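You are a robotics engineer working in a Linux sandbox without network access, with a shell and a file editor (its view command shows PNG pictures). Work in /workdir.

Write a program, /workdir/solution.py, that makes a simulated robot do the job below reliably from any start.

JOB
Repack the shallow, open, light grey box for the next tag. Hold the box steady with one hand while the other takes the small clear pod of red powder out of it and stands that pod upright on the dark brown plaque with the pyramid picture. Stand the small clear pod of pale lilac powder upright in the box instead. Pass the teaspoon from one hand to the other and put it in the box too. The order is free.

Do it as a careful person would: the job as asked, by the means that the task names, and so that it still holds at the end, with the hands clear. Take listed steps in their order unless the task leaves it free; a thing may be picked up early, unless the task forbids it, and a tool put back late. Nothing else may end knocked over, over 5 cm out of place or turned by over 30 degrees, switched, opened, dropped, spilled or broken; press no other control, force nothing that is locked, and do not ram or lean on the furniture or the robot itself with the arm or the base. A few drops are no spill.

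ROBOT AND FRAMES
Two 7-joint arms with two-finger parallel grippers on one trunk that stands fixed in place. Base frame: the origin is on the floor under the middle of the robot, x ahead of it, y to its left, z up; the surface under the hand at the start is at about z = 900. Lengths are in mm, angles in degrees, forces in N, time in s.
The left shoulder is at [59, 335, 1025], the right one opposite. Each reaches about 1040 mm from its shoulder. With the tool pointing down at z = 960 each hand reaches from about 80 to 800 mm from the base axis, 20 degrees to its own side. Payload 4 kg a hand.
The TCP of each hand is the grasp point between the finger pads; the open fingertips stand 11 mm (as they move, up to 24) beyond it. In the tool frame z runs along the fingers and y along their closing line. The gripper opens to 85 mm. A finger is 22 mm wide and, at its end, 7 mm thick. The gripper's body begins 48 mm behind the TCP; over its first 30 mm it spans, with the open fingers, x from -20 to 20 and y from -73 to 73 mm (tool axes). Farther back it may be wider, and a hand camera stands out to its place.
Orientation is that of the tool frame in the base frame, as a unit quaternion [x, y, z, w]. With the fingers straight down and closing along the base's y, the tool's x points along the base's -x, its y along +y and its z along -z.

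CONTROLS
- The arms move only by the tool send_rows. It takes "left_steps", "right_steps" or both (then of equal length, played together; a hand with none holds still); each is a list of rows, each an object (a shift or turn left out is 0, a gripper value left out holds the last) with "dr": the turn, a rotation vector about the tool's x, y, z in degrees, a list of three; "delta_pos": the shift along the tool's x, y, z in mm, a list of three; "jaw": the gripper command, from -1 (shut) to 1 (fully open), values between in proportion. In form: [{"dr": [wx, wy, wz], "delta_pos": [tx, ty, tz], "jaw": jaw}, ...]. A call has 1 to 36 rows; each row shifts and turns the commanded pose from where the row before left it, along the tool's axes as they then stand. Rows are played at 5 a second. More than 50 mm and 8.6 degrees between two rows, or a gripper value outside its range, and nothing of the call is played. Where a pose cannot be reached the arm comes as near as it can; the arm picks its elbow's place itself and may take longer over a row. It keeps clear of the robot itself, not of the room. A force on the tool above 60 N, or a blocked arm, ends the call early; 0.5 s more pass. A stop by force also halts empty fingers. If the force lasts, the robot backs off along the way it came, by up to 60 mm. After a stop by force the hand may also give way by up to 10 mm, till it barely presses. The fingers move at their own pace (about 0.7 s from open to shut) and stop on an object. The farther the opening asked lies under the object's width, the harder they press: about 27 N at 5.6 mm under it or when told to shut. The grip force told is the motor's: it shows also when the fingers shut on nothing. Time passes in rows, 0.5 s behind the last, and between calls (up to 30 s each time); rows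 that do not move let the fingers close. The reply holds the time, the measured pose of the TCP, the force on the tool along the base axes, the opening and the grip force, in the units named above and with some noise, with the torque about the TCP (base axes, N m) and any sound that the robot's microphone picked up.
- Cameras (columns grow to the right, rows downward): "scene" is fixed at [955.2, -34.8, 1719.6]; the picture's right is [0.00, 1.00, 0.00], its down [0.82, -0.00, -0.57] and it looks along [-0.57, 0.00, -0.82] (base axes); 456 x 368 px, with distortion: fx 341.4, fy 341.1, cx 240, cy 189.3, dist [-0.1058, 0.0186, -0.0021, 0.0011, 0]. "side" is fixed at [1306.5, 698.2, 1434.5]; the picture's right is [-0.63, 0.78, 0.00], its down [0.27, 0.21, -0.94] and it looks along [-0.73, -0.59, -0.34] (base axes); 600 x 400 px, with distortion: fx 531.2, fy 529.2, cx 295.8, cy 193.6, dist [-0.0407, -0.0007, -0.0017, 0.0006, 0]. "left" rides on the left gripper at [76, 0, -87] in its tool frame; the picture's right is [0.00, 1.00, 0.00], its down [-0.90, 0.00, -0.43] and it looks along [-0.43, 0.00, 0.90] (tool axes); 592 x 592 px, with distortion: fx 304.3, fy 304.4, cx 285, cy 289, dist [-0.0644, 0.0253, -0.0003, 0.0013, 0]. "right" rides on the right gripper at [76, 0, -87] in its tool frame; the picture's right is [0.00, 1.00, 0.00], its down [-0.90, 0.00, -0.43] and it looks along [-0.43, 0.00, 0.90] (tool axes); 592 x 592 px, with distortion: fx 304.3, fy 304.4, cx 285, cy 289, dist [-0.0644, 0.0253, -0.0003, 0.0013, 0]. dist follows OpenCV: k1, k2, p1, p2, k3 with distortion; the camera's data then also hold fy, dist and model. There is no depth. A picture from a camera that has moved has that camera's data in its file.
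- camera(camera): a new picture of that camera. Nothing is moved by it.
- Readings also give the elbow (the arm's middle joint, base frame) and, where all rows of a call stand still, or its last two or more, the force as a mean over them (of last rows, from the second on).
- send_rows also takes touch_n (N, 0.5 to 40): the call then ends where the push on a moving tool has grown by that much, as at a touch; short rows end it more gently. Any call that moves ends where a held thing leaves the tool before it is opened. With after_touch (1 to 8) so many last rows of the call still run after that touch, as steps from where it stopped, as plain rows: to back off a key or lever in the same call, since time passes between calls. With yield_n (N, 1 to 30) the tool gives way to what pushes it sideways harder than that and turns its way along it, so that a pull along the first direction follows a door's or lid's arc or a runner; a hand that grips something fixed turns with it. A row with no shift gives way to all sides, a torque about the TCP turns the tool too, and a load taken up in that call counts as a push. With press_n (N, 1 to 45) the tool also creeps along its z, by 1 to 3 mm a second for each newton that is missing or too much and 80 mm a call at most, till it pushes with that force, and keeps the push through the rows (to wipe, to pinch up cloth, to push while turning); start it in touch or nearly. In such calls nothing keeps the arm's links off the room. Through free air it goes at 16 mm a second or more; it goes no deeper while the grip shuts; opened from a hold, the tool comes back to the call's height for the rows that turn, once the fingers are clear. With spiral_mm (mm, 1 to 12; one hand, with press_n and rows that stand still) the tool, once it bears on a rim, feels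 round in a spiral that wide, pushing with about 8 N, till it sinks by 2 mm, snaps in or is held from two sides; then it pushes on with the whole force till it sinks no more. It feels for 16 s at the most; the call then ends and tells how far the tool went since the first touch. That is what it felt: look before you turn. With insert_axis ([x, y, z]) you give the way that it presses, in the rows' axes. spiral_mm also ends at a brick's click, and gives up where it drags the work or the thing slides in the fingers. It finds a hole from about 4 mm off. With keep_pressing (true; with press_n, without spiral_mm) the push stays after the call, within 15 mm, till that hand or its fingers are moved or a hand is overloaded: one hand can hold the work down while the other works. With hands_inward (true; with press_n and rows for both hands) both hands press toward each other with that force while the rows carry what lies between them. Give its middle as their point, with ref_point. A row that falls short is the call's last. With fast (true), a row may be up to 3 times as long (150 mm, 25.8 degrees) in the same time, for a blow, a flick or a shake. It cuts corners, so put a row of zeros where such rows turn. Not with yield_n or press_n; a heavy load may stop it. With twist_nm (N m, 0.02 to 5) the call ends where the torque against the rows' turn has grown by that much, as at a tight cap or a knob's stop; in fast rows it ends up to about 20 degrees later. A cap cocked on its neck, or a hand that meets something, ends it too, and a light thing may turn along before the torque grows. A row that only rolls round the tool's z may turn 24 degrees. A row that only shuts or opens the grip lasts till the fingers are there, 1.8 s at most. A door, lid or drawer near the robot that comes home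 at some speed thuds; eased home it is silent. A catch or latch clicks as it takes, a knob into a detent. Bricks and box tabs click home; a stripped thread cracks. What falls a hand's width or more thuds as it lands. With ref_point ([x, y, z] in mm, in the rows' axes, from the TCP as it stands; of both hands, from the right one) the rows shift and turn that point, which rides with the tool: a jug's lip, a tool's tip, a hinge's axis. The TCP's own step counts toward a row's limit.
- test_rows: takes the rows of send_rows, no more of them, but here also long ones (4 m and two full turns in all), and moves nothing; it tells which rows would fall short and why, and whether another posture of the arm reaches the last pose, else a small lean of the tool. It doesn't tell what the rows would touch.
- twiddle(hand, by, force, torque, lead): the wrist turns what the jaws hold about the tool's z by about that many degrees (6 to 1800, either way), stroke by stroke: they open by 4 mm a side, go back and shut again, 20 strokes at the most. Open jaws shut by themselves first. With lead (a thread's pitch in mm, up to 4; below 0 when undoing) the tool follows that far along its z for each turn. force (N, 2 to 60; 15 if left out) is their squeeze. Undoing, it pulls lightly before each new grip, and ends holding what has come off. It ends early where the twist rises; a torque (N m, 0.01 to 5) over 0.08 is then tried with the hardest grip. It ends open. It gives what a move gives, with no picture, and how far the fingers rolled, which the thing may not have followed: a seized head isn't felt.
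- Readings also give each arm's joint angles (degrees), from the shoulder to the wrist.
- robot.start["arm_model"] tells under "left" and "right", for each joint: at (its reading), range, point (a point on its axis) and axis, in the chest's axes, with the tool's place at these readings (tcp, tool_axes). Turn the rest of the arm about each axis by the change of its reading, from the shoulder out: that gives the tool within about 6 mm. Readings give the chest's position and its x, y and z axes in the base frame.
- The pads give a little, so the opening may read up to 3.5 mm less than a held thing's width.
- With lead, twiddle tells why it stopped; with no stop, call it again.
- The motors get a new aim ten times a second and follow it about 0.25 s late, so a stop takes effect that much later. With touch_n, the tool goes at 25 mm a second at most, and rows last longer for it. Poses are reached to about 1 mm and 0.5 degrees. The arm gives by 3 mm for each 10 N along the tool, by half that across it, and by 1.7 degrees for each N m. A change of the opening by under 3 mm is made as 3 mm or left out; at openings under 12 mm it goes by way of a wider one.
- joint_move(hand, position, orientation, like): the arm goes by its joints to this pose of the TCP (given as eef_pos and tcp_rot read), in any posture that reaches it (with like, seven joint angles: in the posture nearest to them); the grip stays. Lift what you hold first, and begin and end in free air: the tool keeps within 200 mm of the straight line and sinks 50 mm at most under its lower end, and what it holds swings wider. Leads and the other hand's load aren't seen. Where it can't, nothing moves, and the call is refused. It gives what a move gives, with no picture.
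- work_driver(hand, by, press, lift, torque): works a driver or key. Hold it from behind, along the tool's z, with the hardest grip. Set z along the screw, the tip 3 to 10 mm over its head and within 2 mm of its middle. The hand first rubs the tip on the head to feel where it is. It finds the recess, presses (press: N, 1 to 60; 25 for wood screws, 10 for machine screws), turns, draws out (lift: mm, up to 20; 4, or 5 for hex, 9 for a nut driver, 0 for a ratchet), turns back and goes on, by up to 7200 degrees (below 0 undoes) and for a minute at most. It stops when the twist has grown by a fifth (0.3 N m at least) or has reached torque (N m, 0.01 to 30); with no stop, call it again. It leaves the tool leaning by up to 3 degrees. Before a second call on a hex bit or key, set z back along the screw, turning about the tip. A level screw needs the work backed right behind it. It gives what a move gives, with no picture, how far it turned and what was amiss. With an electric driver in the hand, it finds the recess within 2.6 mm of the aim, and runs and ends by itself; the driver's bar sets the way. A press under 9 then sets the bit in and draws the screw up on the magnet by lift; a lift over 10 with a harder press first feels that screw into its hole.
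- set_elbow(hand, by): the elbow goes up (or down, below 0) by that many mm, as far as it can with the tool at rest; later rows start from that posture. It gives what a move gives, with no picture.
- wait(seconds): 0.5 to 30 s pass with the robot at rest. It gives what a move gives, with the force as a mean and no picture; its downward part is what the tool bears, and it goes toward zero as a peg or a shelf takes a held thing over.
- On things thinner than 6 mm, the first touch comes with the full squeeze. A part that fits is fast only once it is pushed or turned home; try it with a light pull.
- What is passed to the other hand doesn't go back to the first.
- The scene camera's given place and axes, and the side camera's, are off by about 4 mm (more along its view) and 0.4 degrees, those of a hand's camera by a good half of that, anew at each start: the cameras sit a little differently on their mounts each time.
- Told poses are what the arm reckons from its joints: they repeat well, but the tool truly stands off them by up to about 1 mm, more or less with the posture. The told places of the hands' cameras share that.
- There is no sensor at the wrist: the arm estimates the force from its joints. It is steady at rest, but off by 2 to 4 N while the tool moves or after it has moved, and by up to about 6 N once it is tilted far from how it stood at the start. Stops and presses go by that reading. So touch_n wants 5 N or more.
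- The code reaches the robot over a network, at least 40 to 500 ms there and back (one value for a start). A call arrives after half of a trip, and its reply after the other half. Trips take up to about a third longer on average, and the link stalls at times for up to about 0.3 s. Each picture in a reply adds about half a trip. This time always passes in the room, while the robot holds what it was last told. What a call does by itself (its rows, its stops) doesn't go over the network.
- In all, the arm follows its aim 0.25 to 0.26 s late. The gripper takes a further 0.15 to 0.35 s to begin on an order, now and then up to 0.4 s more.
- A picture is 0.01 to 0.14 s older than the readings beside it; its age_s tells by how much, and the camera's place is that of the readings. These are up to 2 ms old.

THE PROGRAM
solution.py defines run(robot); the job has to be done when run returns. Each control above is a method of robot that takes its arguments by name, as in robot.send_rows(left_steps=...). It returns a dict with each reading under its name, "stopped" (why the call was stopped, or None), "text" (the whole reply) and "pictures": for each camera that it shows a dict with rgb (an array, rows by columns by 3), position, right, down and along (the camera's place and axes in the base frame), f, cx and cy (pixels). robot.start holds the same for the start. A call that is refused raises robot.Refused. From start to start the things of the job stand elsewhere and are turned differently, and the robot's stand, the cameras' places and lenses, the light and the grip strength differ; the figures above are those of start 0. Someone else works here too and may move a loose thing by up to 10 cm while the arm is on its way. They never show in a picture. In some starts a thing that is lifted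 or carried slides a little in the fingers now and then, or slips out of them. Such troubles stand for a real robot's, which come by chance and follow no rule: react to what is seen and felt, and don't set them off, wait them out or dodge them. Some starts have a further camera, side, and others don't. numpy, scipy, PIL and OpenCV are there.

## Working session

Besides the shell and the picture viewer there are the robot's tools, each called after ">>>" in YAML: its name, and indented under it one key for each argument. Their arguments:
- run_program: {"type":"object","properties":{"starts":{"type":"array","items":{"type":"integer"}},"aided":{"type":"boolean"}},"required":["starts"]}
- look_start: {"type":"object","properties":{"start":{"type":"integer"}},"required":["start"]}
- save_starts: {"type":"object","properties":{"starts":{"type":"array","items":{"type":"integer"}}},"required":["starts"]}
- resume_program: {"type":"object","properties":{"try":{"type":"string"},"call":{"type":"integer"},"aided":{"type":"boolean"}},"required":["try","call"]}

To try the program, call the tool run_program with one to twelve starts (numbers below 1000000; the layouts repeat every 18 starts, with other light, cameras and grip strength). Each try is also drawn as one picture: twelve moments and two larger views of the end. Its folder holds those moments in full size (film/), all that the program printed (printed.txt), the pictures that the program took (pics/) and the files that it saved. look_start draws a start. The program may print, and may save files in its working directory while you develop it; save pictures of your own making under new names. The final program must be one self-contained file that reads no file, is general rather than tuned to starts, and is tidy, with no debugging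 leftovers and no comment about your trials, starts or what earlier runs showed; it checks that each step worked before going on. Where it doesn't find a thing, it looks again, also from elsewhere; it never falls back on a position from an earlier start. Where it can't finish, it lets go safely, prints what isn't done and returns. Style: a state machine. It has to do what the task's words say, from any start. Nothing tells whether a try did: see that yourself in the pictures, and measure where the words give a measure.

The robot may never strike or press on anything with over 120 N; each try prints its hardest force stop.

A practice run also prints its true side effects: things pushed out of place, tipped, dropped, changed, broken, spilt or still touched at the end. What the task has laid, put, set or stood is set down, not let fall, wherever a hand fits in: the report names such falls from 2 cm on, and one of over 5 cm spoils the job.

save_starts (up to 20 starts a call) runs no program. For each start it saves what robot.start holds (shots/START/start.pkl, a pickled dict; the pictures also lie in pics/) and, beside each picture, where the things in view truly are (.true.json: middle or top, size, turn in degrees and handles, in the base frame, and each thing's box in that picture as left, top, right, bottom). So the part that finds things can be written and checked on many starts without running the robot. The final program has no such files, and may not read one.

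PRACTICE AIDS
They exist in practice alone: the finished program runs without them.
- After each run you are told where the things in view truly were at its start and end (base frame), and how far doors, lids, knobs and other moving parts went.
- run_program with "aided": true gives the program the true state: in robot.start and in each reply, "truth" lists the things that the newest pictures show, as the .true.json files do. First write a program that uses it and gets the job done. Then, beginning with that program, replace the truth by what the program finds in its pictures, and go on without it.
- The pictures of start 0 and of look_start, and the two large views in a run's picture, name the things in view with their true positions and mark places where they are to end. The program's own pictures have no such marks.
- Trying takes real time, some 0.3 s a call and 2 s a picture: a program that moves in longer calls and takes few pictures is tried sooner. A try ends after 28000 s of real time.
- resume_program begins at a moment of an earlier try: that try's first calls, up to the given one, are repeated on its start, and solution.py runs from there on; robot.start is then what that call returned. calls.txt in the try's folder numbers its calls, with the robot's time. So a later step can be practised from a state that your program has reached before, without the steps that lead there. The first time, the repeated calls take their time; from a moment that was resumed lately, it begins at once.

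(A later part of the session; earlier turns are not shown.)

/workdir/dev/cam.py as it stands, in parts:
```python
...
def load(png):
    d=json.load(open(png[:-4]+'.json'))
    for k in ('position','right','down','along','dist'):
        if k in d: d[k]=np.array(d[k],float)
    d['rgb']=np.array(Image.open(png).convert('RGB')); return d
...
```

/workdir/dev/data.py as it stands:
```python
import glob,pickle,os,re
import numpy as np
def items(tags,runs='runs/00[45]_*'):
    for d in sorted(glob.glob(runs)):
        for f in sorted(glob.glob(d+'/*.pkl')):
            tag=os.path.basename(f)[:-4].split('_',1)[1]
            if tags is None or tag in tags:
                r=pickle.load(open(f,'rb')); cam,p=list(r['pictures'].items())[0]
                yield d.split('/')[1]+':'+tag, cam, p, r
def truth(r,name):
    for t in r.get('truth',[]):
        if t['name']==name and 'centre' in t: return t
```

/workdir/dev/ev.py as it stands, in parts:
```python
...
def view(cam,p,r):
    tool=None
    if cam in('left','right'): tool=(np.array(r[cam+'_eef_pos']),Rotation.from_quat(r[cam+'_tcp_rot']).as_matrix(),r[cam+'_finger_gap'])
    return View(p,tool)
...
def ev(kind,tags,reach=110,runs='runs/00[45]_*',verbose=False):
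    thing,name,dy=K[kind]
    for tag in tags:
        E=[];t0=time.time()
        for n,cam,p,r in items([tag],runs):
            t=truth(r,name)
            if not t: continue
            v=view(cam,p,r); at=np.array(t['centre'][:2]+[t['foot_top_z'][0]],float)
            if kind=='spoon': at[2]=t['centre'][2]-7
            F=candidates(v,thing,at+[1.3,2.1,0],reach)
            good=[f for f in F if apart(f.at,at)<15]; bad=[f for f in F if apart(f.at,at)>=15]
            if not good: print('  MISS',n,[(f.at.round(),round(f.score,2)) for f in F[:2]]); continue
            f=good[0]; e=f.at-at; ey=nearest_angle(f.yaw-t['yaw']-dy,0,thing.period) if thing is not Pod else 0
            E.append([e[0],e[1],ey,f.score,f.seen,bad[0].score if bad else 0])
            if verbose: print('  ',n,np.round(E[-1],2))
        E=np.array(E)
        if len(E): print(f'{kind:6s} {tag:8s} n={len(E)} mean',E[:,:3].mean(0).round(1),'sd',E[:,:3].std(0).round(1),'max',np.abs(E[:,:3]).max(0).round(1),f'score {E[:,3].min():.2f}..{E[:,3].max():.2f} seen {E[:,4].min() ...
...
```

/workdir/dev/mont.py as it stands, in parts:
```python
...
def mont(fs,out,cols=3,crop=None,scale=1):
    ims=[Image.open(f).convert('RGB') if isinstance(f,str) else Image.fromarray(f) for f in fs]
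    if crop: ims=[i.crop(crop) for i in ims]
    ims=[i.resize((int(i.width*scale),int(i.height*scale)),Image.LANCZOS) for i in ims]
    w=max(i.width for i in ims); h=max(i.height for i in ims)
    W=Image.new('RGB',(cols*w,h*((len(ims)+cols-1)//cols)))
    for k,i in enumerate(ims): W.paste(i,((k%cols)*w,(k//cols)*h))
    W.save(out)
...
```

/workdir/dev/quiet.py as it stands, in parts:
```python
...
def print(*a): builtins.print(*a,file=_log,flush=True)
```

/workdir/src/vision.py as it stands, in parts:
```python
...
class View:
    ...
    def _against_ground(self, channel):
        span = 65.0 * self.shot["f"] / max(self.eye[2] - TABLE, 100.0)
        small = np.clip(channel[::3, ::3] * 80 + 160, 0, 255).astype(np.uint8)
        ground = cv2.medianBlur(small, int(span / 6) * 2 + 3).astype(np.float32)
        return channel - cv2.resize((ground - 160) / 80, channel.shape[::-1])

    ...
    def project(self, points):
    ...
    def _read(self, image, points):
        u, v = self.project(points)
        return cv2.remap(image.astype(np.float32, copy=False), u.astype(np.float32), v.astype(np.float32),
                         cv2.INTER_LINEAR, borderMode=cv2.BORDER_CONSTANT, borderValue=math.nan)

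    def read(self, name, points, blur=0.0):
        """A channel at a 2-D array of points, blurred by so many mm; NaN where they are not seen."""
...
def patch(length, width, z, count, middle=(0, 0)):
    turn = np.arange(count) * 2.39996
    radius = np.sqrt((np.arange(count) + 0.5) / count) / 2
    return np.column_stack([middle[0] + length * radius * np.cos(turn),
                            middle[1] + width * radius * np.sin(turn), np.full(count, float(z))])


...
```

View /workdir/pics/all27.png

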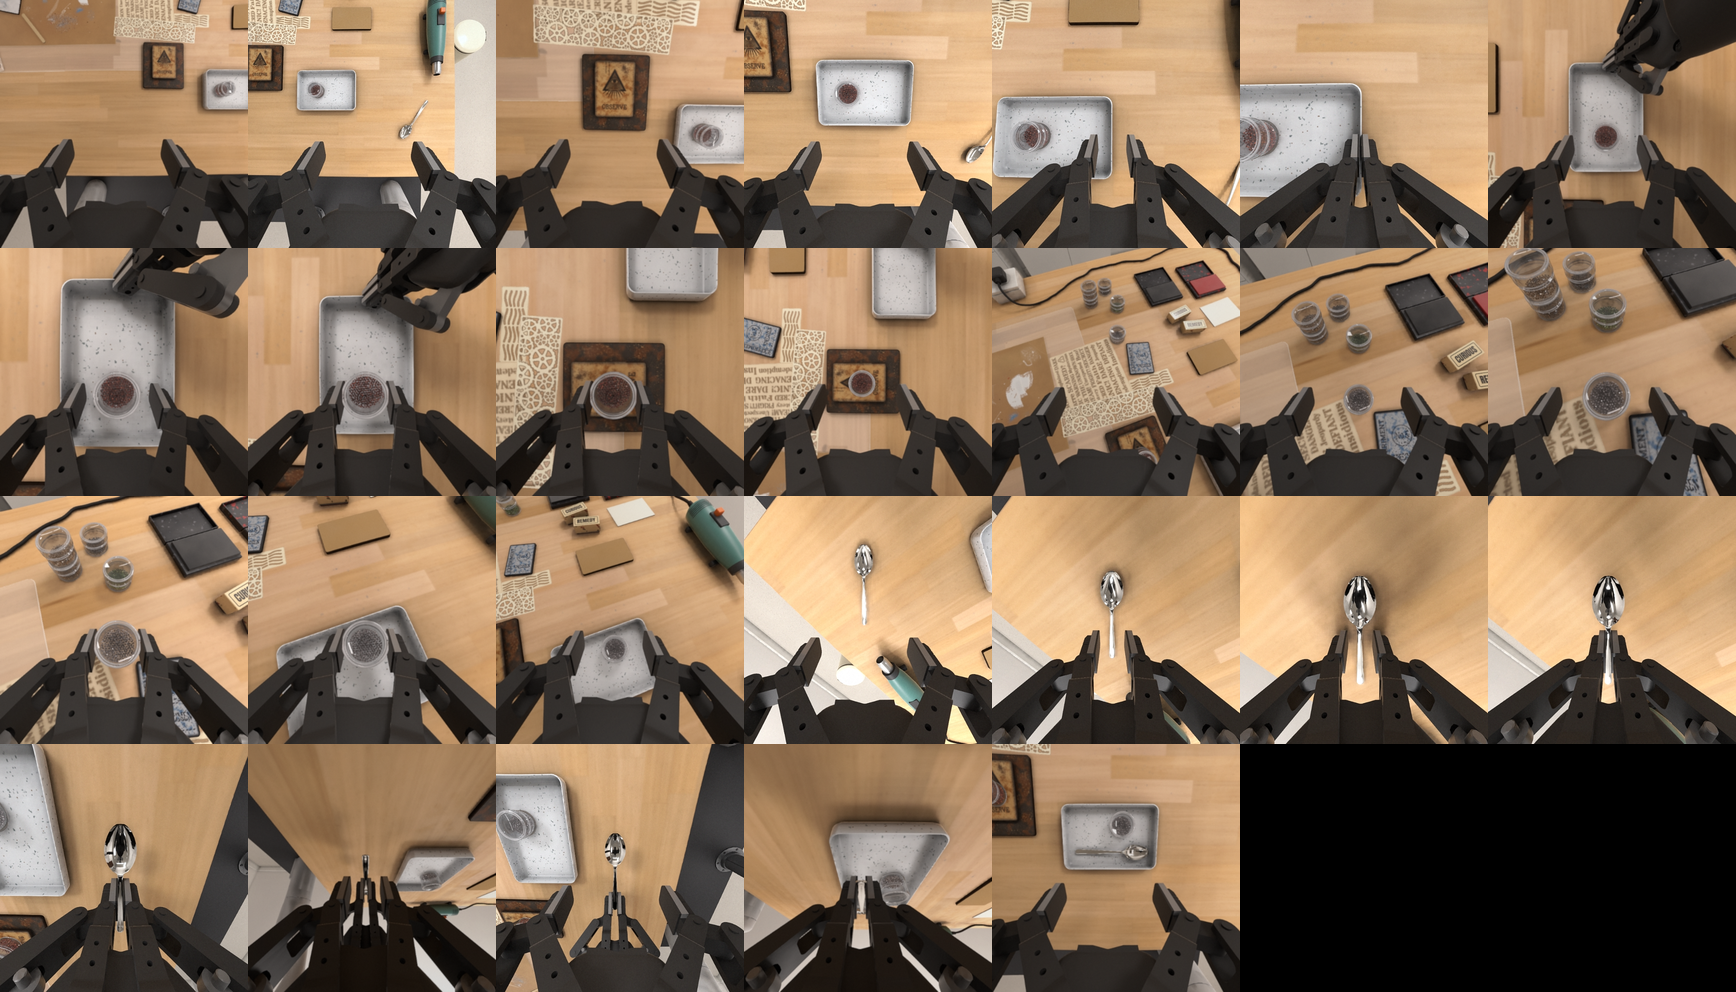

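```bash
cd /workdir && python3 - <<'E'
import sys; sys.path[:0]=['dev','src']
from data import *; from mont import mont
from ev import view
import numpy as np, cv2
from vision import *
rows=[]
for n,c,p,r in items(['lil']):
    v=view(c,p,r)
    names=[(t['name'],t['centre'],t.get('size')) for t in r['truth'] if 'centre' in t and ('jar' in t['name'] or 'pod' in t['name'])]
    print(n,names)
    break
for tag in ('lilfar','lil'):
  L=[]
  for n,c,p,r in items([tag]):
    v=view(c,p,r); t=truth(r,'lilac powder jar')
    u,w=v.project(np.array([t['centre']])+[70,0,0]); u,w=int(u[0]),int(w[0])
    h=70 if tag=='lilfar' else 150
    im=np.pad(p['rgb'],((200,200),(200,200),(0,0)))[200+w-h:200+w+h,200+u-h:200+u+h]
    L.append(cv2.resize(im,(380,380),interpolation=cv2.INTER_CUBIC))
  mont(L,f'pics/pods_{tag}.png',5)
E
```

```text
004_start18:lil [('red powder jar', [446.0, 124.0, 928.0], [41.0, 41.0, 28.0]), ('lilac powder jar', [765.0, 42.0, 914.0], [41.0, 41.0, 28.0]), ('green powder jar', [861.0, 6.0, 914.0], [41.0, 41.0, 28.0]), ('tan powder jar', [907.0, 74.0, 945.0], [41.0, 41.0, 28.0]), ('brown powder jar', [906.0, 75.0, 914.0], [41.0, 41.0, 28.0])]
```

View /workdir/pics/pods_lil.png

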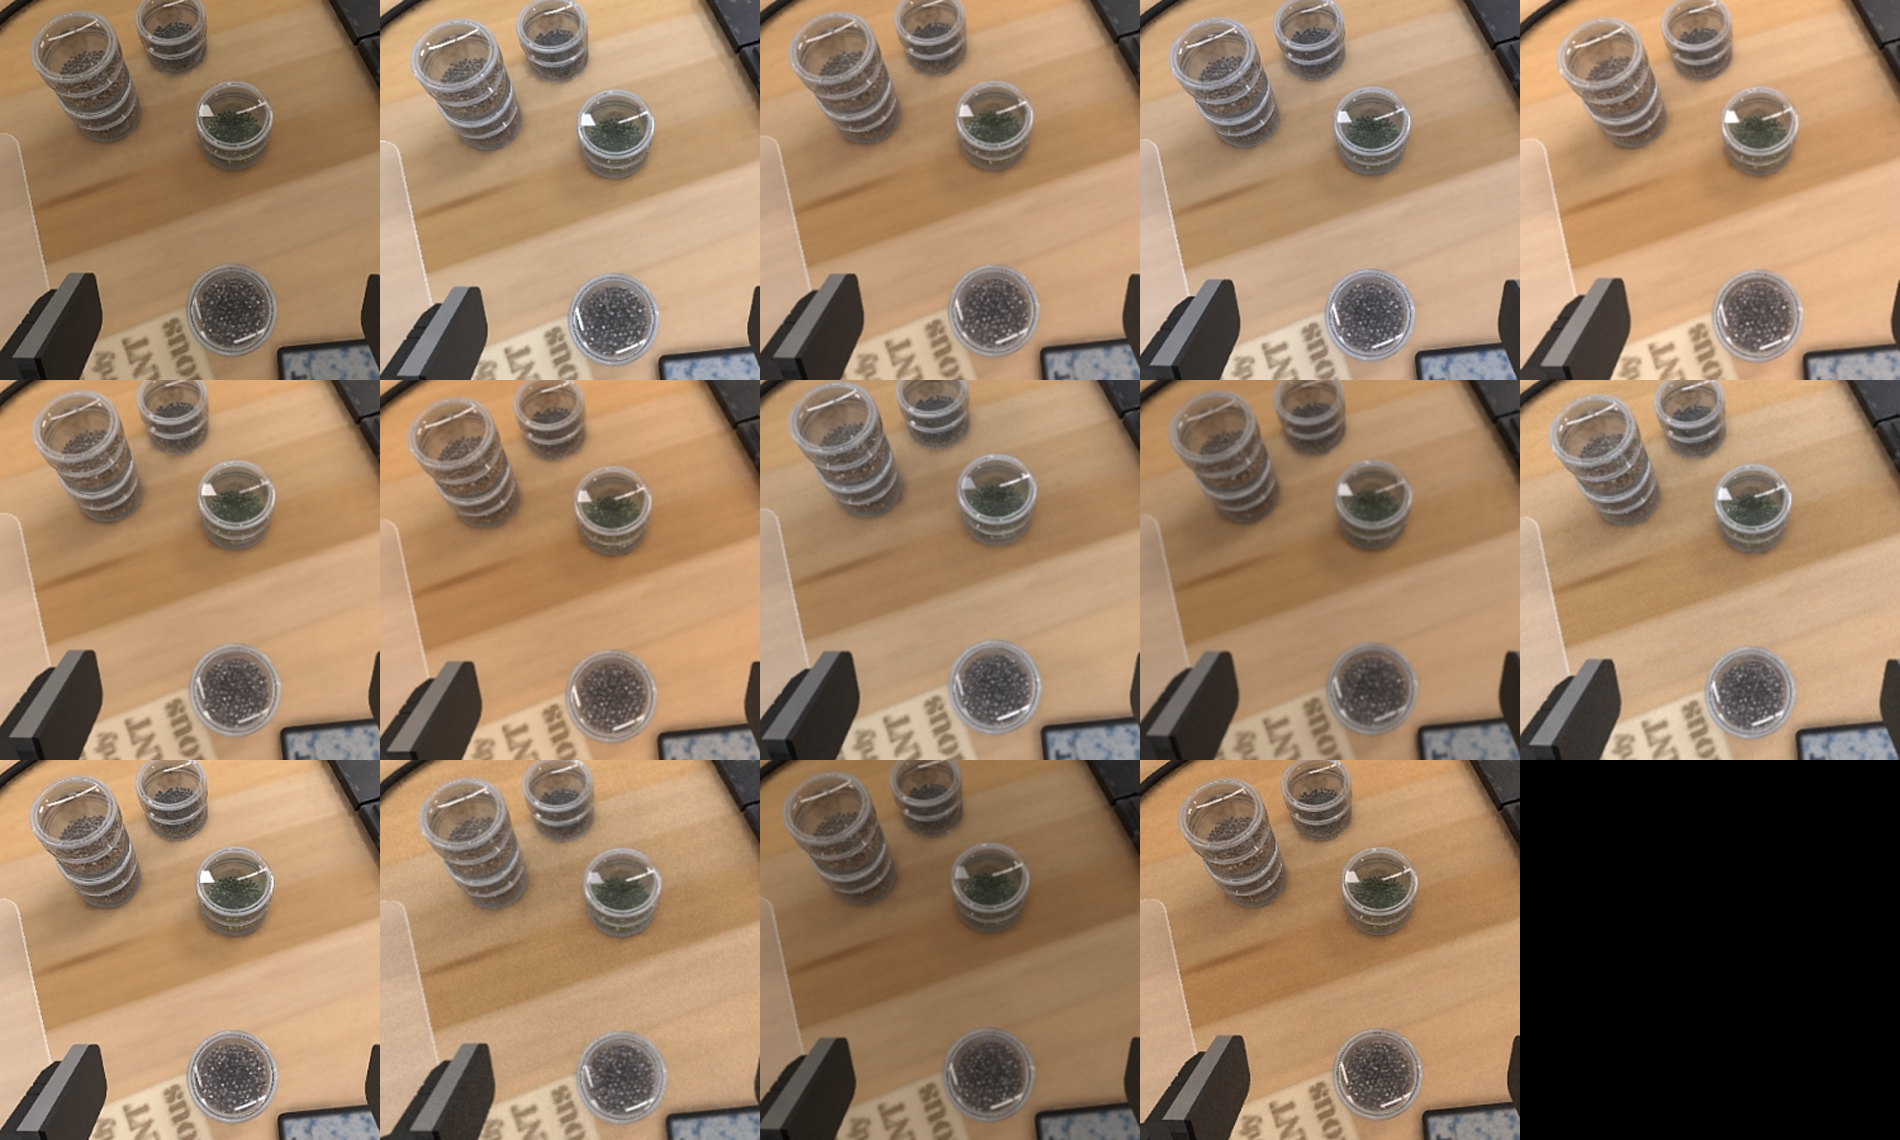

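```bash
cd /workdir && cat > dev/col.py <<'E'
import sys; sys.path[:0]=['dev','src']
from data import *; from mont import mont
from ev import view
import numpy as np, cv2
from vision import *
from collections import defaultdict
for tag in ('lilfar','lil','lilat','lildone','end','tray','red','reddone','survey'):
  S=defaultdict(list)
  for n,c,p,r in items([tag]):
    v=view(c,p,r); t=truth(r,'lilac powder jar')
    P={}
    for nm in ('lilac','green','brown','red'):
        q=truth(r,nm+' powder jar')
        if q: P[nm]=np.array(q['centre'][:2]+[q['foot_top_z'][0]],float)
    if 'green' in P: P['dark']=P['green']+[72,25,0]
    for nm,at in P.items():
        pts=(at+patch(20,20,10,60))[None]
        if np.isnan(v.read('grey',pts)).mean()>0.2: continue
        vals=[np.nanmedian(v._read(ch,pts)) for ch in (v.warm,v.purple,v.light)]
        S[nm+':'+c].append(vals)
  for nm,a in S.items():
    a=np.array(a); print(f'{tag:8s}{nm:12s} n={len(a):2d} warm {a[:,0].min():.2f}..{a[:,0].max():.2f} purple {a[:,1].min():.3f}..{a[:,1].max():.3f} light {a[:,2].min():.2f}..{a[:,2].max():.2f}')
E
python3 dev/col.py; python3 - <<'E'
import json
T=json.load(open('/workdir/shots/0/pics/000_scene.true.json')) if __import__('os').path.exists('/workdir/shots/0/pics/000_scene.true.json') else None
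import glob; print(glob.glob('/workdir/shots/0/**',recursive=True))
E
```

```text
lilfar  lilac:left   n=14 warm -0.47..-0.40 purple 0.050..0.066 light -0.62..-0.33
lil     lilac:left   n=14 warm -0.46..-0.39 purple 0.055..0.072 light -0.72..-0.60
lil     green:left   n=14 warm -0.43..-0.35 purple -0.068..-0.025 light -0.80..-0.53
lil     brown:left   n=14 warm -0.38..-0.22 purple 0.036..0.053 light -0.61..-0.41
lil     dark:left    n=14 warm -0.39..-0.28 purple 0.036..0.054 light -0.53..-0.12
lilat   lilac:left   n=14 warm -0.44..-0.38 purple 0.055..0.066 light -0.80..-0.65
lilat   green:left   n=14 warm -0.42..-0.36 purple -0.029..0.006 light -0.61..-0.36
lilat   brown:left   n=14 warm -0.37..-0.27 purple 0.038..0.052 light -0.60..-0.20
lilat   dark:left    n=14 warm -0.36..-0.26 purple 0.033..0.052 light -0.64..-0.26
lildone lilac:left   n=14 warm -0.47..-0.42 purple 0.056..0.071 light -0.75..-0.62
end     lilac:left   n=14 warm -0.49..-0.46 purple 0.065..0.075 light -0.68..-0.52
tray    red:right    n=14 warm -0.20..-0.16 purple 0.159..0.172 light -0.94..-0.84
red     red:left     n=14 warm -0.22..-0.16 purple 0.151..0.163 light -0.92..-0.82
reddone red:left     n=14 warm -0.17..-0.09 purple 0.162..0.179 light -0.95..-0.85
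survey  red:left     n=14 warm -0.42..-0.35 purple 0.092..0.109 light -0.45..-0.20
survey  red:right    n=14 warm -0.35..-0.15 purple 0.105..0.168 light -0.92..-0.56
survey  lilac:scene  n=14 warm -0.48..-0.42 purple 0.056..0.071 light -0.58..-0.18
survey  red:scene    n=14 warm -0.46..-0.30 purple 0.083..0.118 light -0.41..-0.20
['/workdir/shots/0/', '/workdir/shots/0/start.pkl', '/workdir/shots/0/pics', '/workdir/shots/0/pics/000_scene.png', '/workdir/shots/0/pics/000_left.json', '/workdir/shots/0/pics/000_left.png', '/workdir/shots/0/pics/000_side.true.json', '/workdir/shots/0/pics/000_scene.json', '/workdir/shots/0/pics/000_scene.true.json', '/workdir/shots/0/pics/000_right.true.json', '/workdir/shots/0/pics/000_right.png', '/workdir/shots/0/pics/000_left.true.json', '/workdir/shots/0/pics/000_side.json', '/workdir/shots/0/pics/000_right.json', '/workdir/shots/0/pics/000_side.png']
```

```bash
cd /workdir && cat > dev/chan.py <<'E'
import sys; sys.path[:0]=['dev','src']
from data import *; from mont import mont
from ev import view
import numpy as np, cv2
from vision import *
def g(a,lo,hi): return np.dstack([np.clip((a-lo)/(hi-lo)*255,0,255).astype(np.uint8)]*3)
L=[]
for i,(n,c,p,r) in enumerate(items(['end'])):
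    if i%3: continue
    v=view(c,p,r); t=truth(r,'powder tray')
    u,w=v.project(np.array([t['centre']],float)); u,w=int(u[0]),int(w[0])
    s=(slice(w-100,w+100),slice(u-140,u+140))
    L+= [p['rgb'][s], g(v.warm[s],-0.6,0), g(v.light[s],-1,0.6), g(v._against_ground(v.light)[s],-0.5,0.5)]
mont(L,'pics/endch.png',4,scale=1.5)
E
python3 dev/chan.py
```

```text
(no output)
```

View /workdir/pics/endch.png

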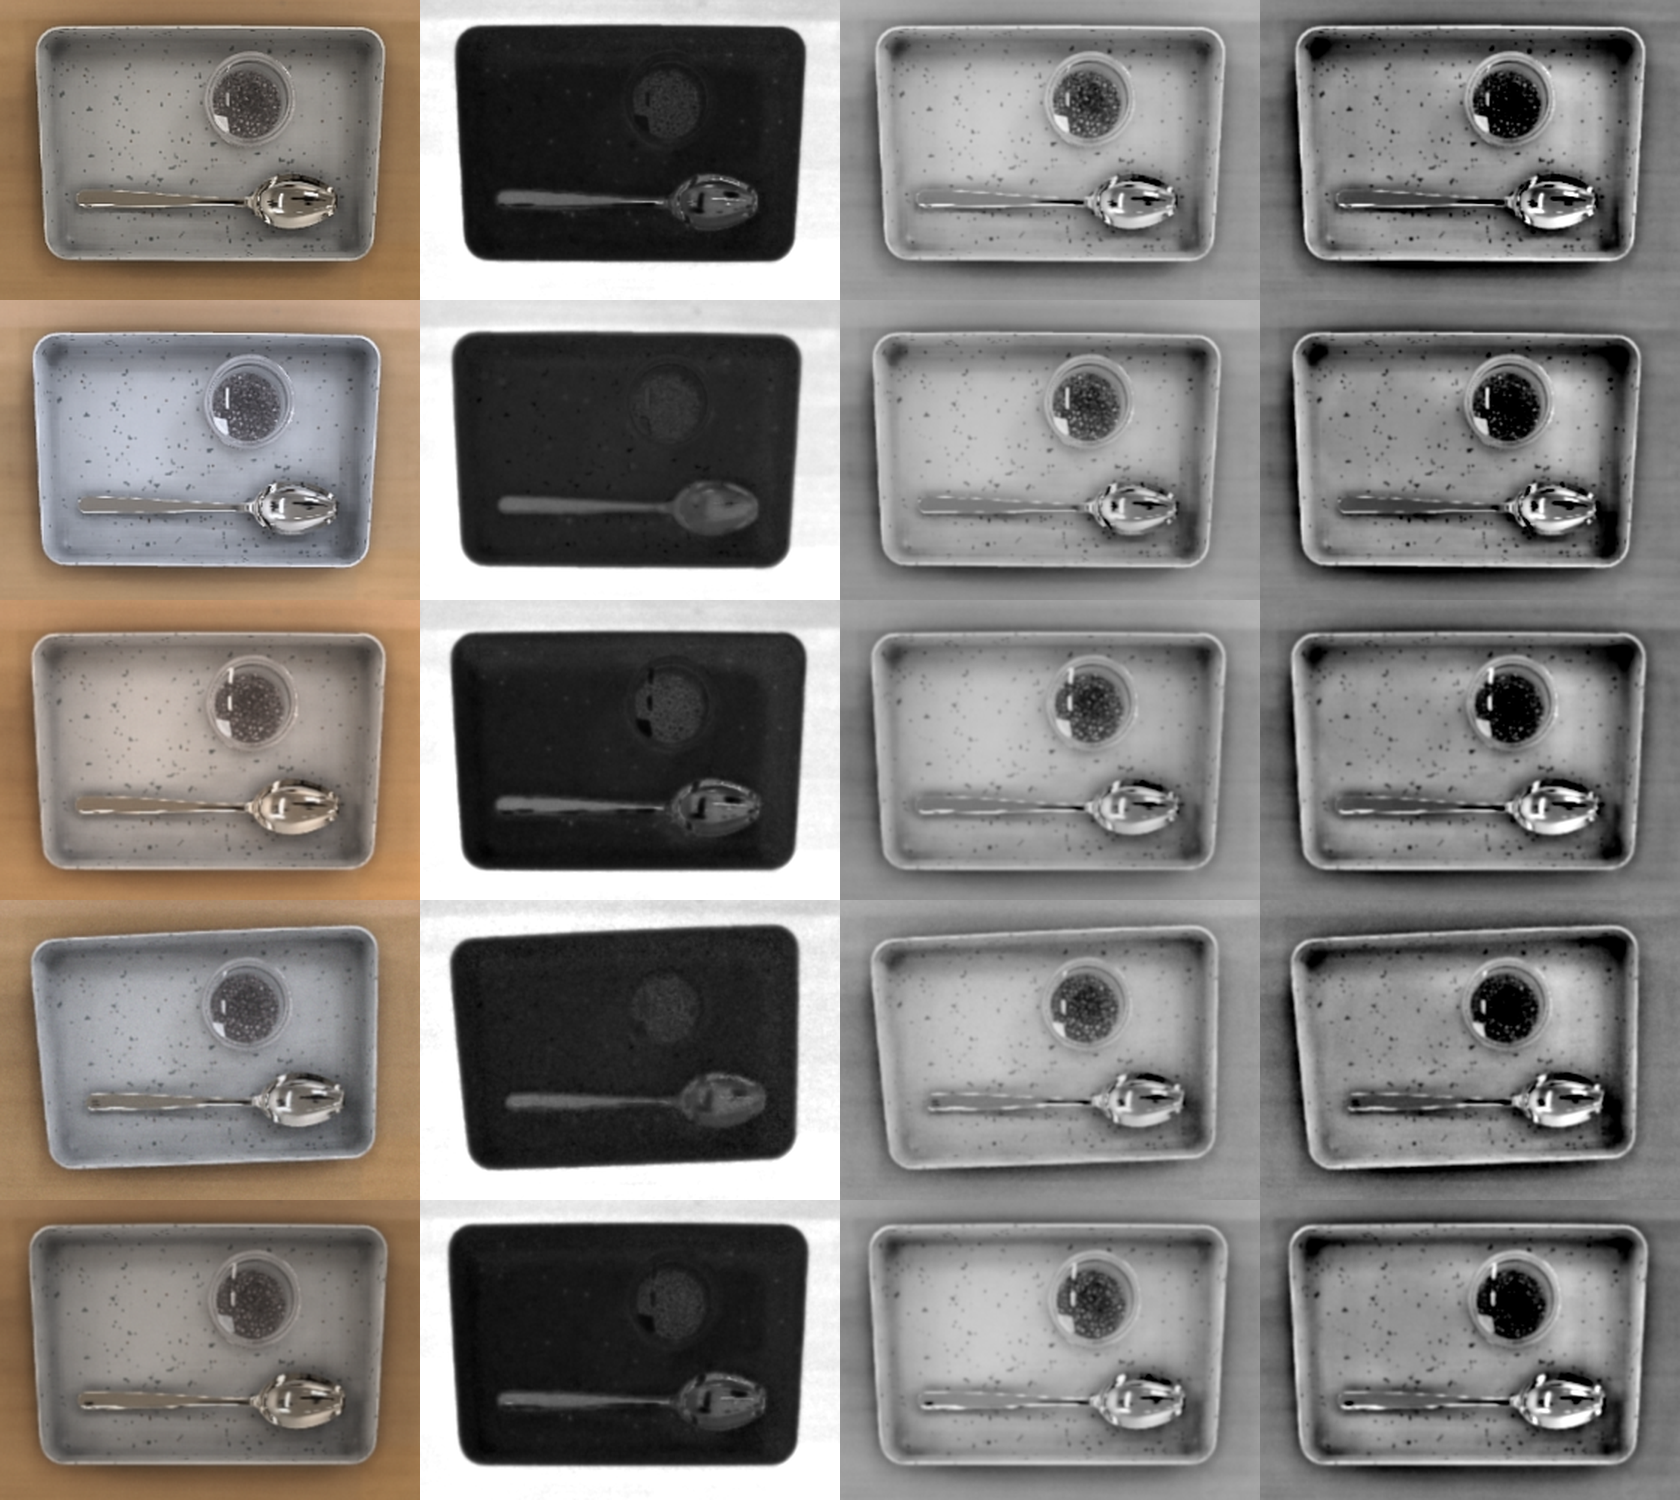

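```bash
cd /workdir && python3 - <<'E'
import pickle,json
import numpy as np
seen={}
for s in range(18):
    for cam in ('scene','side'):
        try: T=json.load(open(f'shots/{s}/pics/000_{cam}.true.json'))
        except FileNotFoundError: continue
        T=T if isinstance(T,list) else T.get('things',T)
        tray=[t for t in T if t['name']=='powder tray' and 'centre' in t]
        if not tray: continue
        c=np.array(tray[0]['centre'][:2])
        for t in T:
            if 'centre' in t and t['name'] not in seen: seen[t['name']]=((np.array(t['centre'][:2])-c).tolist(),t.get('size'),t.get('foot_top_z'))
for k,v in seen.items(): print(k,v)
st=pickle.load(open('shots/0/start.pkl','rb')); print([ (j['range']) for j in st['arm_model']['left']['joints']] if 'joints' in st['arm_model']['left'] else st['arm_model']['left']); print([k for k in st])
E
cat runs/005_start27/log.txt | cut -c1-230 | sed -n 1,60p
```

```text
powder tray ([0.0, 0.0], [170.0, 115.0, 22.0], [900.0, 922.0])
red powder jar ([0.0, 30.0], [41.0, 41.0, 28.0], [904.0, 932.0])
rust plaque ([46.0, 236.0], [123.0, 140.0, 13.0], [900.0, 915.0])
lilac powder jar ([365.0, 152.0], [41.0, 41.0, 28.0], [900.0, 928.0])
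teaspoon ([128.0, 15.0], [140.0, 29.0, 14.0], [900.0, 914.0])
gear stencil ([188.0, 228.0], None, None)
red powder lid ([0.0, 30.0], [43.0, 43.0, 12.0], [923.0, 935.0])
word stencil ([284.0, 256.0], None, None)
wave stencil ([219.0, 114.0], None, None)
heat tool switch ([200.0, -315.0], None, None)
heat tool ([165.0, -315.0], [52.0, 244.0, 57.0], [900.0, 956.0])
long board ([225.0, -70.0], [120.0, 70.0, 6.0], [900.0, 906.0])
blue art tile ([288.0, 117.0], [64.0, 89.0, 4.0], [900.0, 904.0])
lilac powder lid ([365.0, 152.0], [43.0, 43.0, 12.0], [919.0, 931.0])
wooden rubbing stick ([195.0, 602.0], [114.0, 10.0, 2.0], [901.0, 903.0])
remedy word stamp ([320.0, -58.0], [62.0, 28.0, 25.0], [900.0, 925.0])
curious word stamp ([370.0, -40.0], [62.0, 28.0, 25.0], [900.0, 925.0])
brown craft sheet ([292.0, 548.0], None, None)
frosted table mat ([290.0, 551.0], [612.0, 456.0, 1.0], [900.0, 901.0])
{'at': [-13.8, 16.37, -49.52, 80.76, 12.43, 88.38, 145.22], 'range': [[-175.0, 175.0], [-126.0, 126.0], [-175.0, 175.0], [2.0, 145.0], [-175.0, 175.0], [-117.0, 117.0], [-175.0, 175.0]], 'point': [[60.0, 330.0, -128.4], [58.7, 335.2, 0.0], [114.8, 355.6, 201.8], [168.9, 364.6, 405.1], [336.3, 240.3, 400.9], [423.0, 179.6, 398.1], [423.2, 179.4, 230.6]], 'axis': [[0.0, 0.0, -1.0], [-0.2385, 0.9711, 0.0], [0.2738, 0.0672, 0.9594], [0.5538, 0.8045, -0.2144], [0.8201, -0.5716, -0.0266], [0.5718, 0.8204, 0.0008], [0.0018, -0.0002, -1.0]], 'slides': [False, False, False, False, False, False, False], 'tcp': [423.5, 179.4, 88.6], 'tool_axes': [[-1.0, 0.0018, -0.0018], [0.0018, 1.0, -0.0002], [0.0018, -0.0002, -1.0]]}
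['stopped', 'text', 'time', 'left_eef_pos', 'left_tcp_rot', 'left_force', 'left_moment', 'left_finger_gap', 'left_gripper_force', 'left_joint angles', 'left_elbow', 'right_eef_pos', 'right_tcp_rot', 'right_force', 'right_moment', 'right_finger_gap', 'right_gripper_force', 'right_joint angles', 'right_elbow', 'chest position', 'chest axes', 'pictures', 'arm_model']
   T start powder tray [450.0, -110.0, 911.0] -90.0 0
   T start red powder jar [450.0, -80.0, 918.0] -90.0 0
   T start lilac powder jar [815.0, 42.0, 914.0] 160.0 0
   T start rust plaque [525.0, 94.0, 907.0] -91.0 1
   T start teaspoon [367.0, -370.0, 907.0] 143.0 0
go left [ 468.    94.  1043.2] err [0.8 0.8 0.2] 0.7 j [7.5, 18.3, -38.1, 91.3, 24.0, 65.0, -52.2] elb [188.0, 319.9, 1424.9] F [-0.1, 0.4, 0.8] gap 85.2 0.0 t 21.9 []
go left [ 400  300 1100] err [ 1.1 -0.4 -1.2] 0.2 j [-21.4, -6.7, -23.7, 104.2, -2.3, 66.8, -1.8] elb [10.1, 317.1, 1442.1] F [-0.6, -0.1, 0.9] gap 85.2 0.1 t 24.6 []
go right [ 393.  -110.  1047.2] err [-1.2  1.9 -0.5] 0.1 j [3.3, 8.1, -42.8, 102.0, 18.1, 62.5, -52.3] elb [114.9, -334.1, 1441.9] F [-0.4, 1.1, -0.4] gap 85.2 0.1 t 26.3 []
go right [ 435.  -194.5  983.7] err [ 0.3 -0.8 -0. ] 0.1 j [-3.1, 2.9, -35.1, 125.6, 34.6, 30.3, -58.5] elb [77.0, -336.9, 1445.0] F [-0.8, -0.6, 0.1] gap 30.4 0.0 t 28.5 []
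go right [ 435.  -194.5  963.7] err [-0.2 -0.6  0.3] 0.2 j [-0.8, 5.4, -34.0, 128.0, 42.6, 27.9, -67.2] elb [96.0, -336.9, 1444.1] F [-0.8, 0.3, 0.4] gap 30.4 0.0 t 29.7 []
go right [ 435.  -194.5  933.7] err [ 0.7 -0.2 -0. ] 0.2 j [8.3, 9.2, -25.6, 131.4, 55.5, 23.8, -81.2] elb [125.0, -326.9, 1441.0] F [0.6, 0.4, 1.0] gap 30.4 0.1 t 31.6 []
jaw right 0 2.8 37.5 [0.4, 0.4, 1.0] 33.0
go left [ 450.   -76.5 1005.6] err [-0.3 -0.4  0.3] 0.4 j [8.5, 33.1, -44.1, 84.0, 5.6, 53.2, 43.4] elb [284.9, 302.9, 1379.8] F [-0.3, 0.7, 0.0] gap 64.4 0.1 t 38.7 []
go left [450.  -76.5 975.6] err [ 1.1 -1.1  0.4] 0.3 j [8.9, 34.7, -43.2, 87.5, 6.7, 47.8, 43.6] elb [294.0, 299.9, 1372.9] F [-0.3, 0.5, 1.1] gap 64.4 0.0 t 40.6 []
go left [450.  -76.5 935.6] err [-0.9  1.  -0. ] 0.5 j [9.5, 37.3, -41.7, 91.4, 7.8, 41.9, 43.4] elb [308.9, 295.1, 1362.0] F [-0.9, 0.0, 0.7] gap 64.4 0.0 t 42.9 []
jaw left 0 42.4 41.7 [-0.8, -0.2, 3.1] 45.2
go left [450.  -76.5 965.6] err [ 0.  -0.1 -2.1] 0.2 j [9.0, 35.5, -42.7, 88.8, 6.9, 46.1, 43.8] elb [299.1, 299.1, 1370.1] F [-0.3, 1.7, 0.7] gap 42.4 42.0 t 47.1 []
   T redup red powder jar [450.0, -82.0, 945.0] -90.0 0
go left [525.   98.5 965.6] err [-0.9 -1.   1.2] 0.4 j [-16.6, 36.8, -47.9, 88.6, 4.0, 54.8, 65.6] elb [296.0, 408.0, 1364.1] F [-0.6, -0.5, -0.6] gap 42.4 41.9 t 49.7 []
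   T redover red powder jar [525.0, 93.0, 948.0] -91.0 0
STOP stopped in row 14 (left hand): the force on the tool changed by as much as was asked; the commanded pose now lies on the row's line, as far along as the tool got
go left [525.   98.5 939.6] err [1.2 0.8 6.4] 0.4 j [-16.2, 38.0, -46.8, 90.6, 4.8, 51.4, 65.5] elb [303.1, 408.2, 1358.8] F [-0.8, -0.2, 1.7] gap 42.4 42.5 t 53.4 []
jaw left 70 70.4 0.1 [-0.5, -0.3, 0.8] 54.9
go left [ 526.2   99.3 1035.9] err [-0.8 -0.6  0.6] 0.3 j [-17.0, 32.5, -49.3, 81.0, 1.8, 65.1, 64.5] elb [270.0, 402.1, 1382.0] F [-0.1, -0.4, 1.0] gap 70.0 0.0 t 56.2 []
   T reddone red powder jar [527.0, 94.0, 928.0] -90.0 1
jaw right 30 30.0 0.0 [-0.5, -0.3, 0.0] 58.0
go right [ 435.  -194.5 1013.7] err [ 0.4  0.1 -0. ] 0.2 j [0.3, -0.6, -30.2, 121.8, 25.5, 35.0, -48.5] elb [52.7, -336.1, 1445.7] F [0.1, -0.7, -0.1] gap 30.0 0.2 t 59.4 []
go right [ 400 -350 1100] err [-1.  -0.1  0.2] 0.2 j [-13.1, 3.9, -10.2, 92.5, 0.7, 83.4, 2.8] elb [85.9, -342.0, 1444.8] F [-0.2, 1.0, 0.3] gap 30.0 0.1 t 61.5 []
go left [ 650  120 1100] err [-0.8 -0.4 -0.1] 0.3 j [8.0, 17.4, -15.5, 91.4, 11.2, 30.0, -8.7] elb [184.2, 318.0, 1427.1] F [-0.9, -1.8, 1.4] gap 85.2 0.0 t 65.4 []
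go left [808.3  44.4 999.9] err [-0.2  0.8 -0.8] 0.4 j [16.0, 45.1, -10.6, 63.0, 15.5, 31.1, -10.7] elb [347.2, 253.1, 1322.8] F [-0.7, -0.5, 1.7] gap 85.2 0.0 t 67.6 []
go left [808.3  44.4 969.9] err [-0.  -0.7  0.8] 0.4 j [16.5, 46.5, -9.5, 65.4, 15.7, 27.1, -12.1] elb [354.1, 248.0, 1315.0] F [-0.1, -1.1, 0.3] gap 85.2 0.0 t 69.5 []
go left [808.3  44.4 929.9] err [ 0.5  0.6 -0.2] 0.3 j [17.6, 48.9, -7.3, 68.5, 16.5, 21.5, -13.5] elb [363.0, 239.9, 1301.9] F [-1.1, -1.4, -0.1] gap 85.2 0.0 t 71.9 []
jaw left 0 42.4 42.2 [-0.9, -1.6, 1.8] 74.5
go left [808.3  44.4 961.9] err [-0.2  0.1 -1.1] 0.4 j [16.7, 46.9, -9.0, 66.7, 15.9, 25.2, -11.9] elb [354.9, 247.1, 1313.1] F [0.1, -0.2, 0.3] gap 42.4 41.8 t 75.8 []
   T lilup lilac powder jar [815.0, 42.0, 944.0] 160.0 0
go left [ 465.3 -128.6  961.9] err [ 0.8 -0.9 -0.5] 0.3 j [84.9, 31.5, 34.8, 102.0, 24.6, 19.4, -60.7] elb [86.1, 109.0, 1382.1] F [0.5, -1.2, -0.1] gap 42.4 42.1 t 80.2 []
   T lilover lilac powder jar [472.0, -132.0, 945.0] 160.0 0
STOP stopped in row 17 (left hand): the force on the tool changed by as much as was asked; the commanded pose now lies on the row's line, as far along as the tool got
go left [ 465.3 -128.6  927.9] err [-0.8 -0.7  6.9] 0.1 j [86.2, 34.5, 36.8, 104.4, 24.8, 14.3, -62.8] elb [83.0, 89.9, 1370.0] F [-1.4, -0.4, 0.9] gap 42.4 41.8 t 84.5 []
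jaw left 60 60.4 0.0 [-1.1, -0.4, 0.1] 85.8
go left [ 464.5 -129.2 1024.7] err [ 0.2  0.3 -0.3] 0.2 j [83.7, 25.2, 32.2, 97.0, 23.6, 28.8, -55.5] elb [86.0, 149.0, 1404.0] F [-1.1, -1.6, 1.2] gap 60.0 0.0 t 86.9 []
   T lildone lilac powder jar [471.0, -132.0, 918.0] 160.0 0
go left [ 420  200 1100] err [0.5 0.1 0.2] 0.2 j [44.1, 8.0, 47.1, 93.5, -25.8, 82.9, -83.5] elb [110.1, 291.0, 1441.1] F [-1.8, -1.6, 0.8] gap 30.4 0.0 t 92.3 []
go right [ 386.5 -384.7 1033.9] err [ 0.6 -0.3 -0.3] 0.5 j [-22.5, 4.9, -14.0, 104.0, 1.5, 70.9, 150.7] elb [89.9, -348.1, 1444.1] F [-0.7, 0.5, -1.5] gap 85.2 0.1 t 98.7 []
go right [ 362.2 -366.4  976.8] err [-0.5  0.2  0.6] 0.3 j [-21.3, 4.8, -15.0, 115.5, 1.1, 59.7, 148.8] elb [88.8, -347.1, 1444.0] F [-0.9, 0.2, -0.5] gap 26.0 0.0 t 100.6 []
go right [ 362.2 -366.4  966.8] err [-0.3  0.3 -0.6] 0.5 j [-20.8, 6.2, -15.1, 116.3, 2.0, 58.2, 147.8] elb [99.0, -351.0, 1443.0] F [-1.2, 0.1, -0.3] gap 26.0 0.1 t 101.7 []
go right [ 362.2 -366.4  926.8] err [ 0.9 -0.   0.2] 0.3 j [-20.0, 9.7, -15.0, 121.0, 3.6, 49.6, 146.0] elb [122.9, -359.0, 1440.0] F [0.2, 0.2, -1.7] gap 26.0 0.0 t 104.0 []
jaw right 0 6.0 41.4 [0.2, 0.1, -1.4] 105.8
go right [ 362.2 -366.4  966.8] err [-0.4  0.1  0.4] 0.6 j [-21.2, 5.6, -15.0, 116.8, 1.4, 57.6, 148.0] elb [95.0, -349.1, 1443.8] F [0.8, 0.5, -1.3] gap 6.0 41.0 t 107.1 []
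   T spup teaspoon [366.0, -370.0, 947.0] 143.0 1
go right [320. -60. 970.] err [ 0.3 -0.5 -0.2] 0.4 j [36.7, 14.4, -11.3, 105.2, 3.2, 60.7, -139.7] elb [146.1, -273.0, 1432.8] F [-1.4, -0.4, -0.4] gap 6.0 40.5 t 116.2 []
   T sppass teaspoon [320.0, -55.0, 950.0] -90.0 2
go left [ 320.    32.7 1005.1] err [-0.1  0.1 -0.1] 0.2 j [56.1, 4.1, 33.1, 122.0, -45.8, 49.7, -84.0] elb [84.0, 305.1, 1443.9] F [-1.1, -1.2, 1.9] gap 30.4 0.0 t 118.1 []
go left [ 3.200e+02 -8.000e-01  9.553e+02] err [ 0.5 -0.4 -0.1] 0.5 j [60.3, 12.7, 34.6, 124.8, -58.9, 44.4, -73.9] elb [112.8, 250.0, 1435.0] F [-1.1, 0.4, 1.2] gap 30.4 0.0 t 121.4 []
jaw left 0 8.8 43.1 [-0.9, 1.0, 1.3] 122.9
jaw right 30 30.0 0.1 [-0.7, -0.1, -0.2] 124.4
go right [ 320.  -80. 1030.] err [-0.5  0.   0.2] 0.3 j [34.4, 9.1, -10.7, 99.9, 1.5, 71.3, -135.3] elb [117.1, -298.0, 1440.9] F [-0.5, 0.7, 0.9] gap 85.2 0.1 t 126.0 []
go right [ 400 -350 1100] err [-0.1 -0.7  0.4] 0.2 j [5.9, 3.5, 10.5, 93.0, -0.8, 83.5, -85.2] elb [86.9, -332.9, 1444.9] F [-1.0, 0.1, -1.2] gap 85.2 0.0 t 128.8 []
go left [423.  -63.  966.1] err [-0.4  0.3 -0.1] 0.3 j [61.5, 27.7, 38.1, 97.0, -47.9, 57.4, -92.8] elb [161.1, 157.8, 1396.0] F [-0.4, 0.2, -1.1] gap 8.8 42.9 t 130.5 []
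   T spin teaspoon [423.0, -114.0, 951.0] -90.0 11
```

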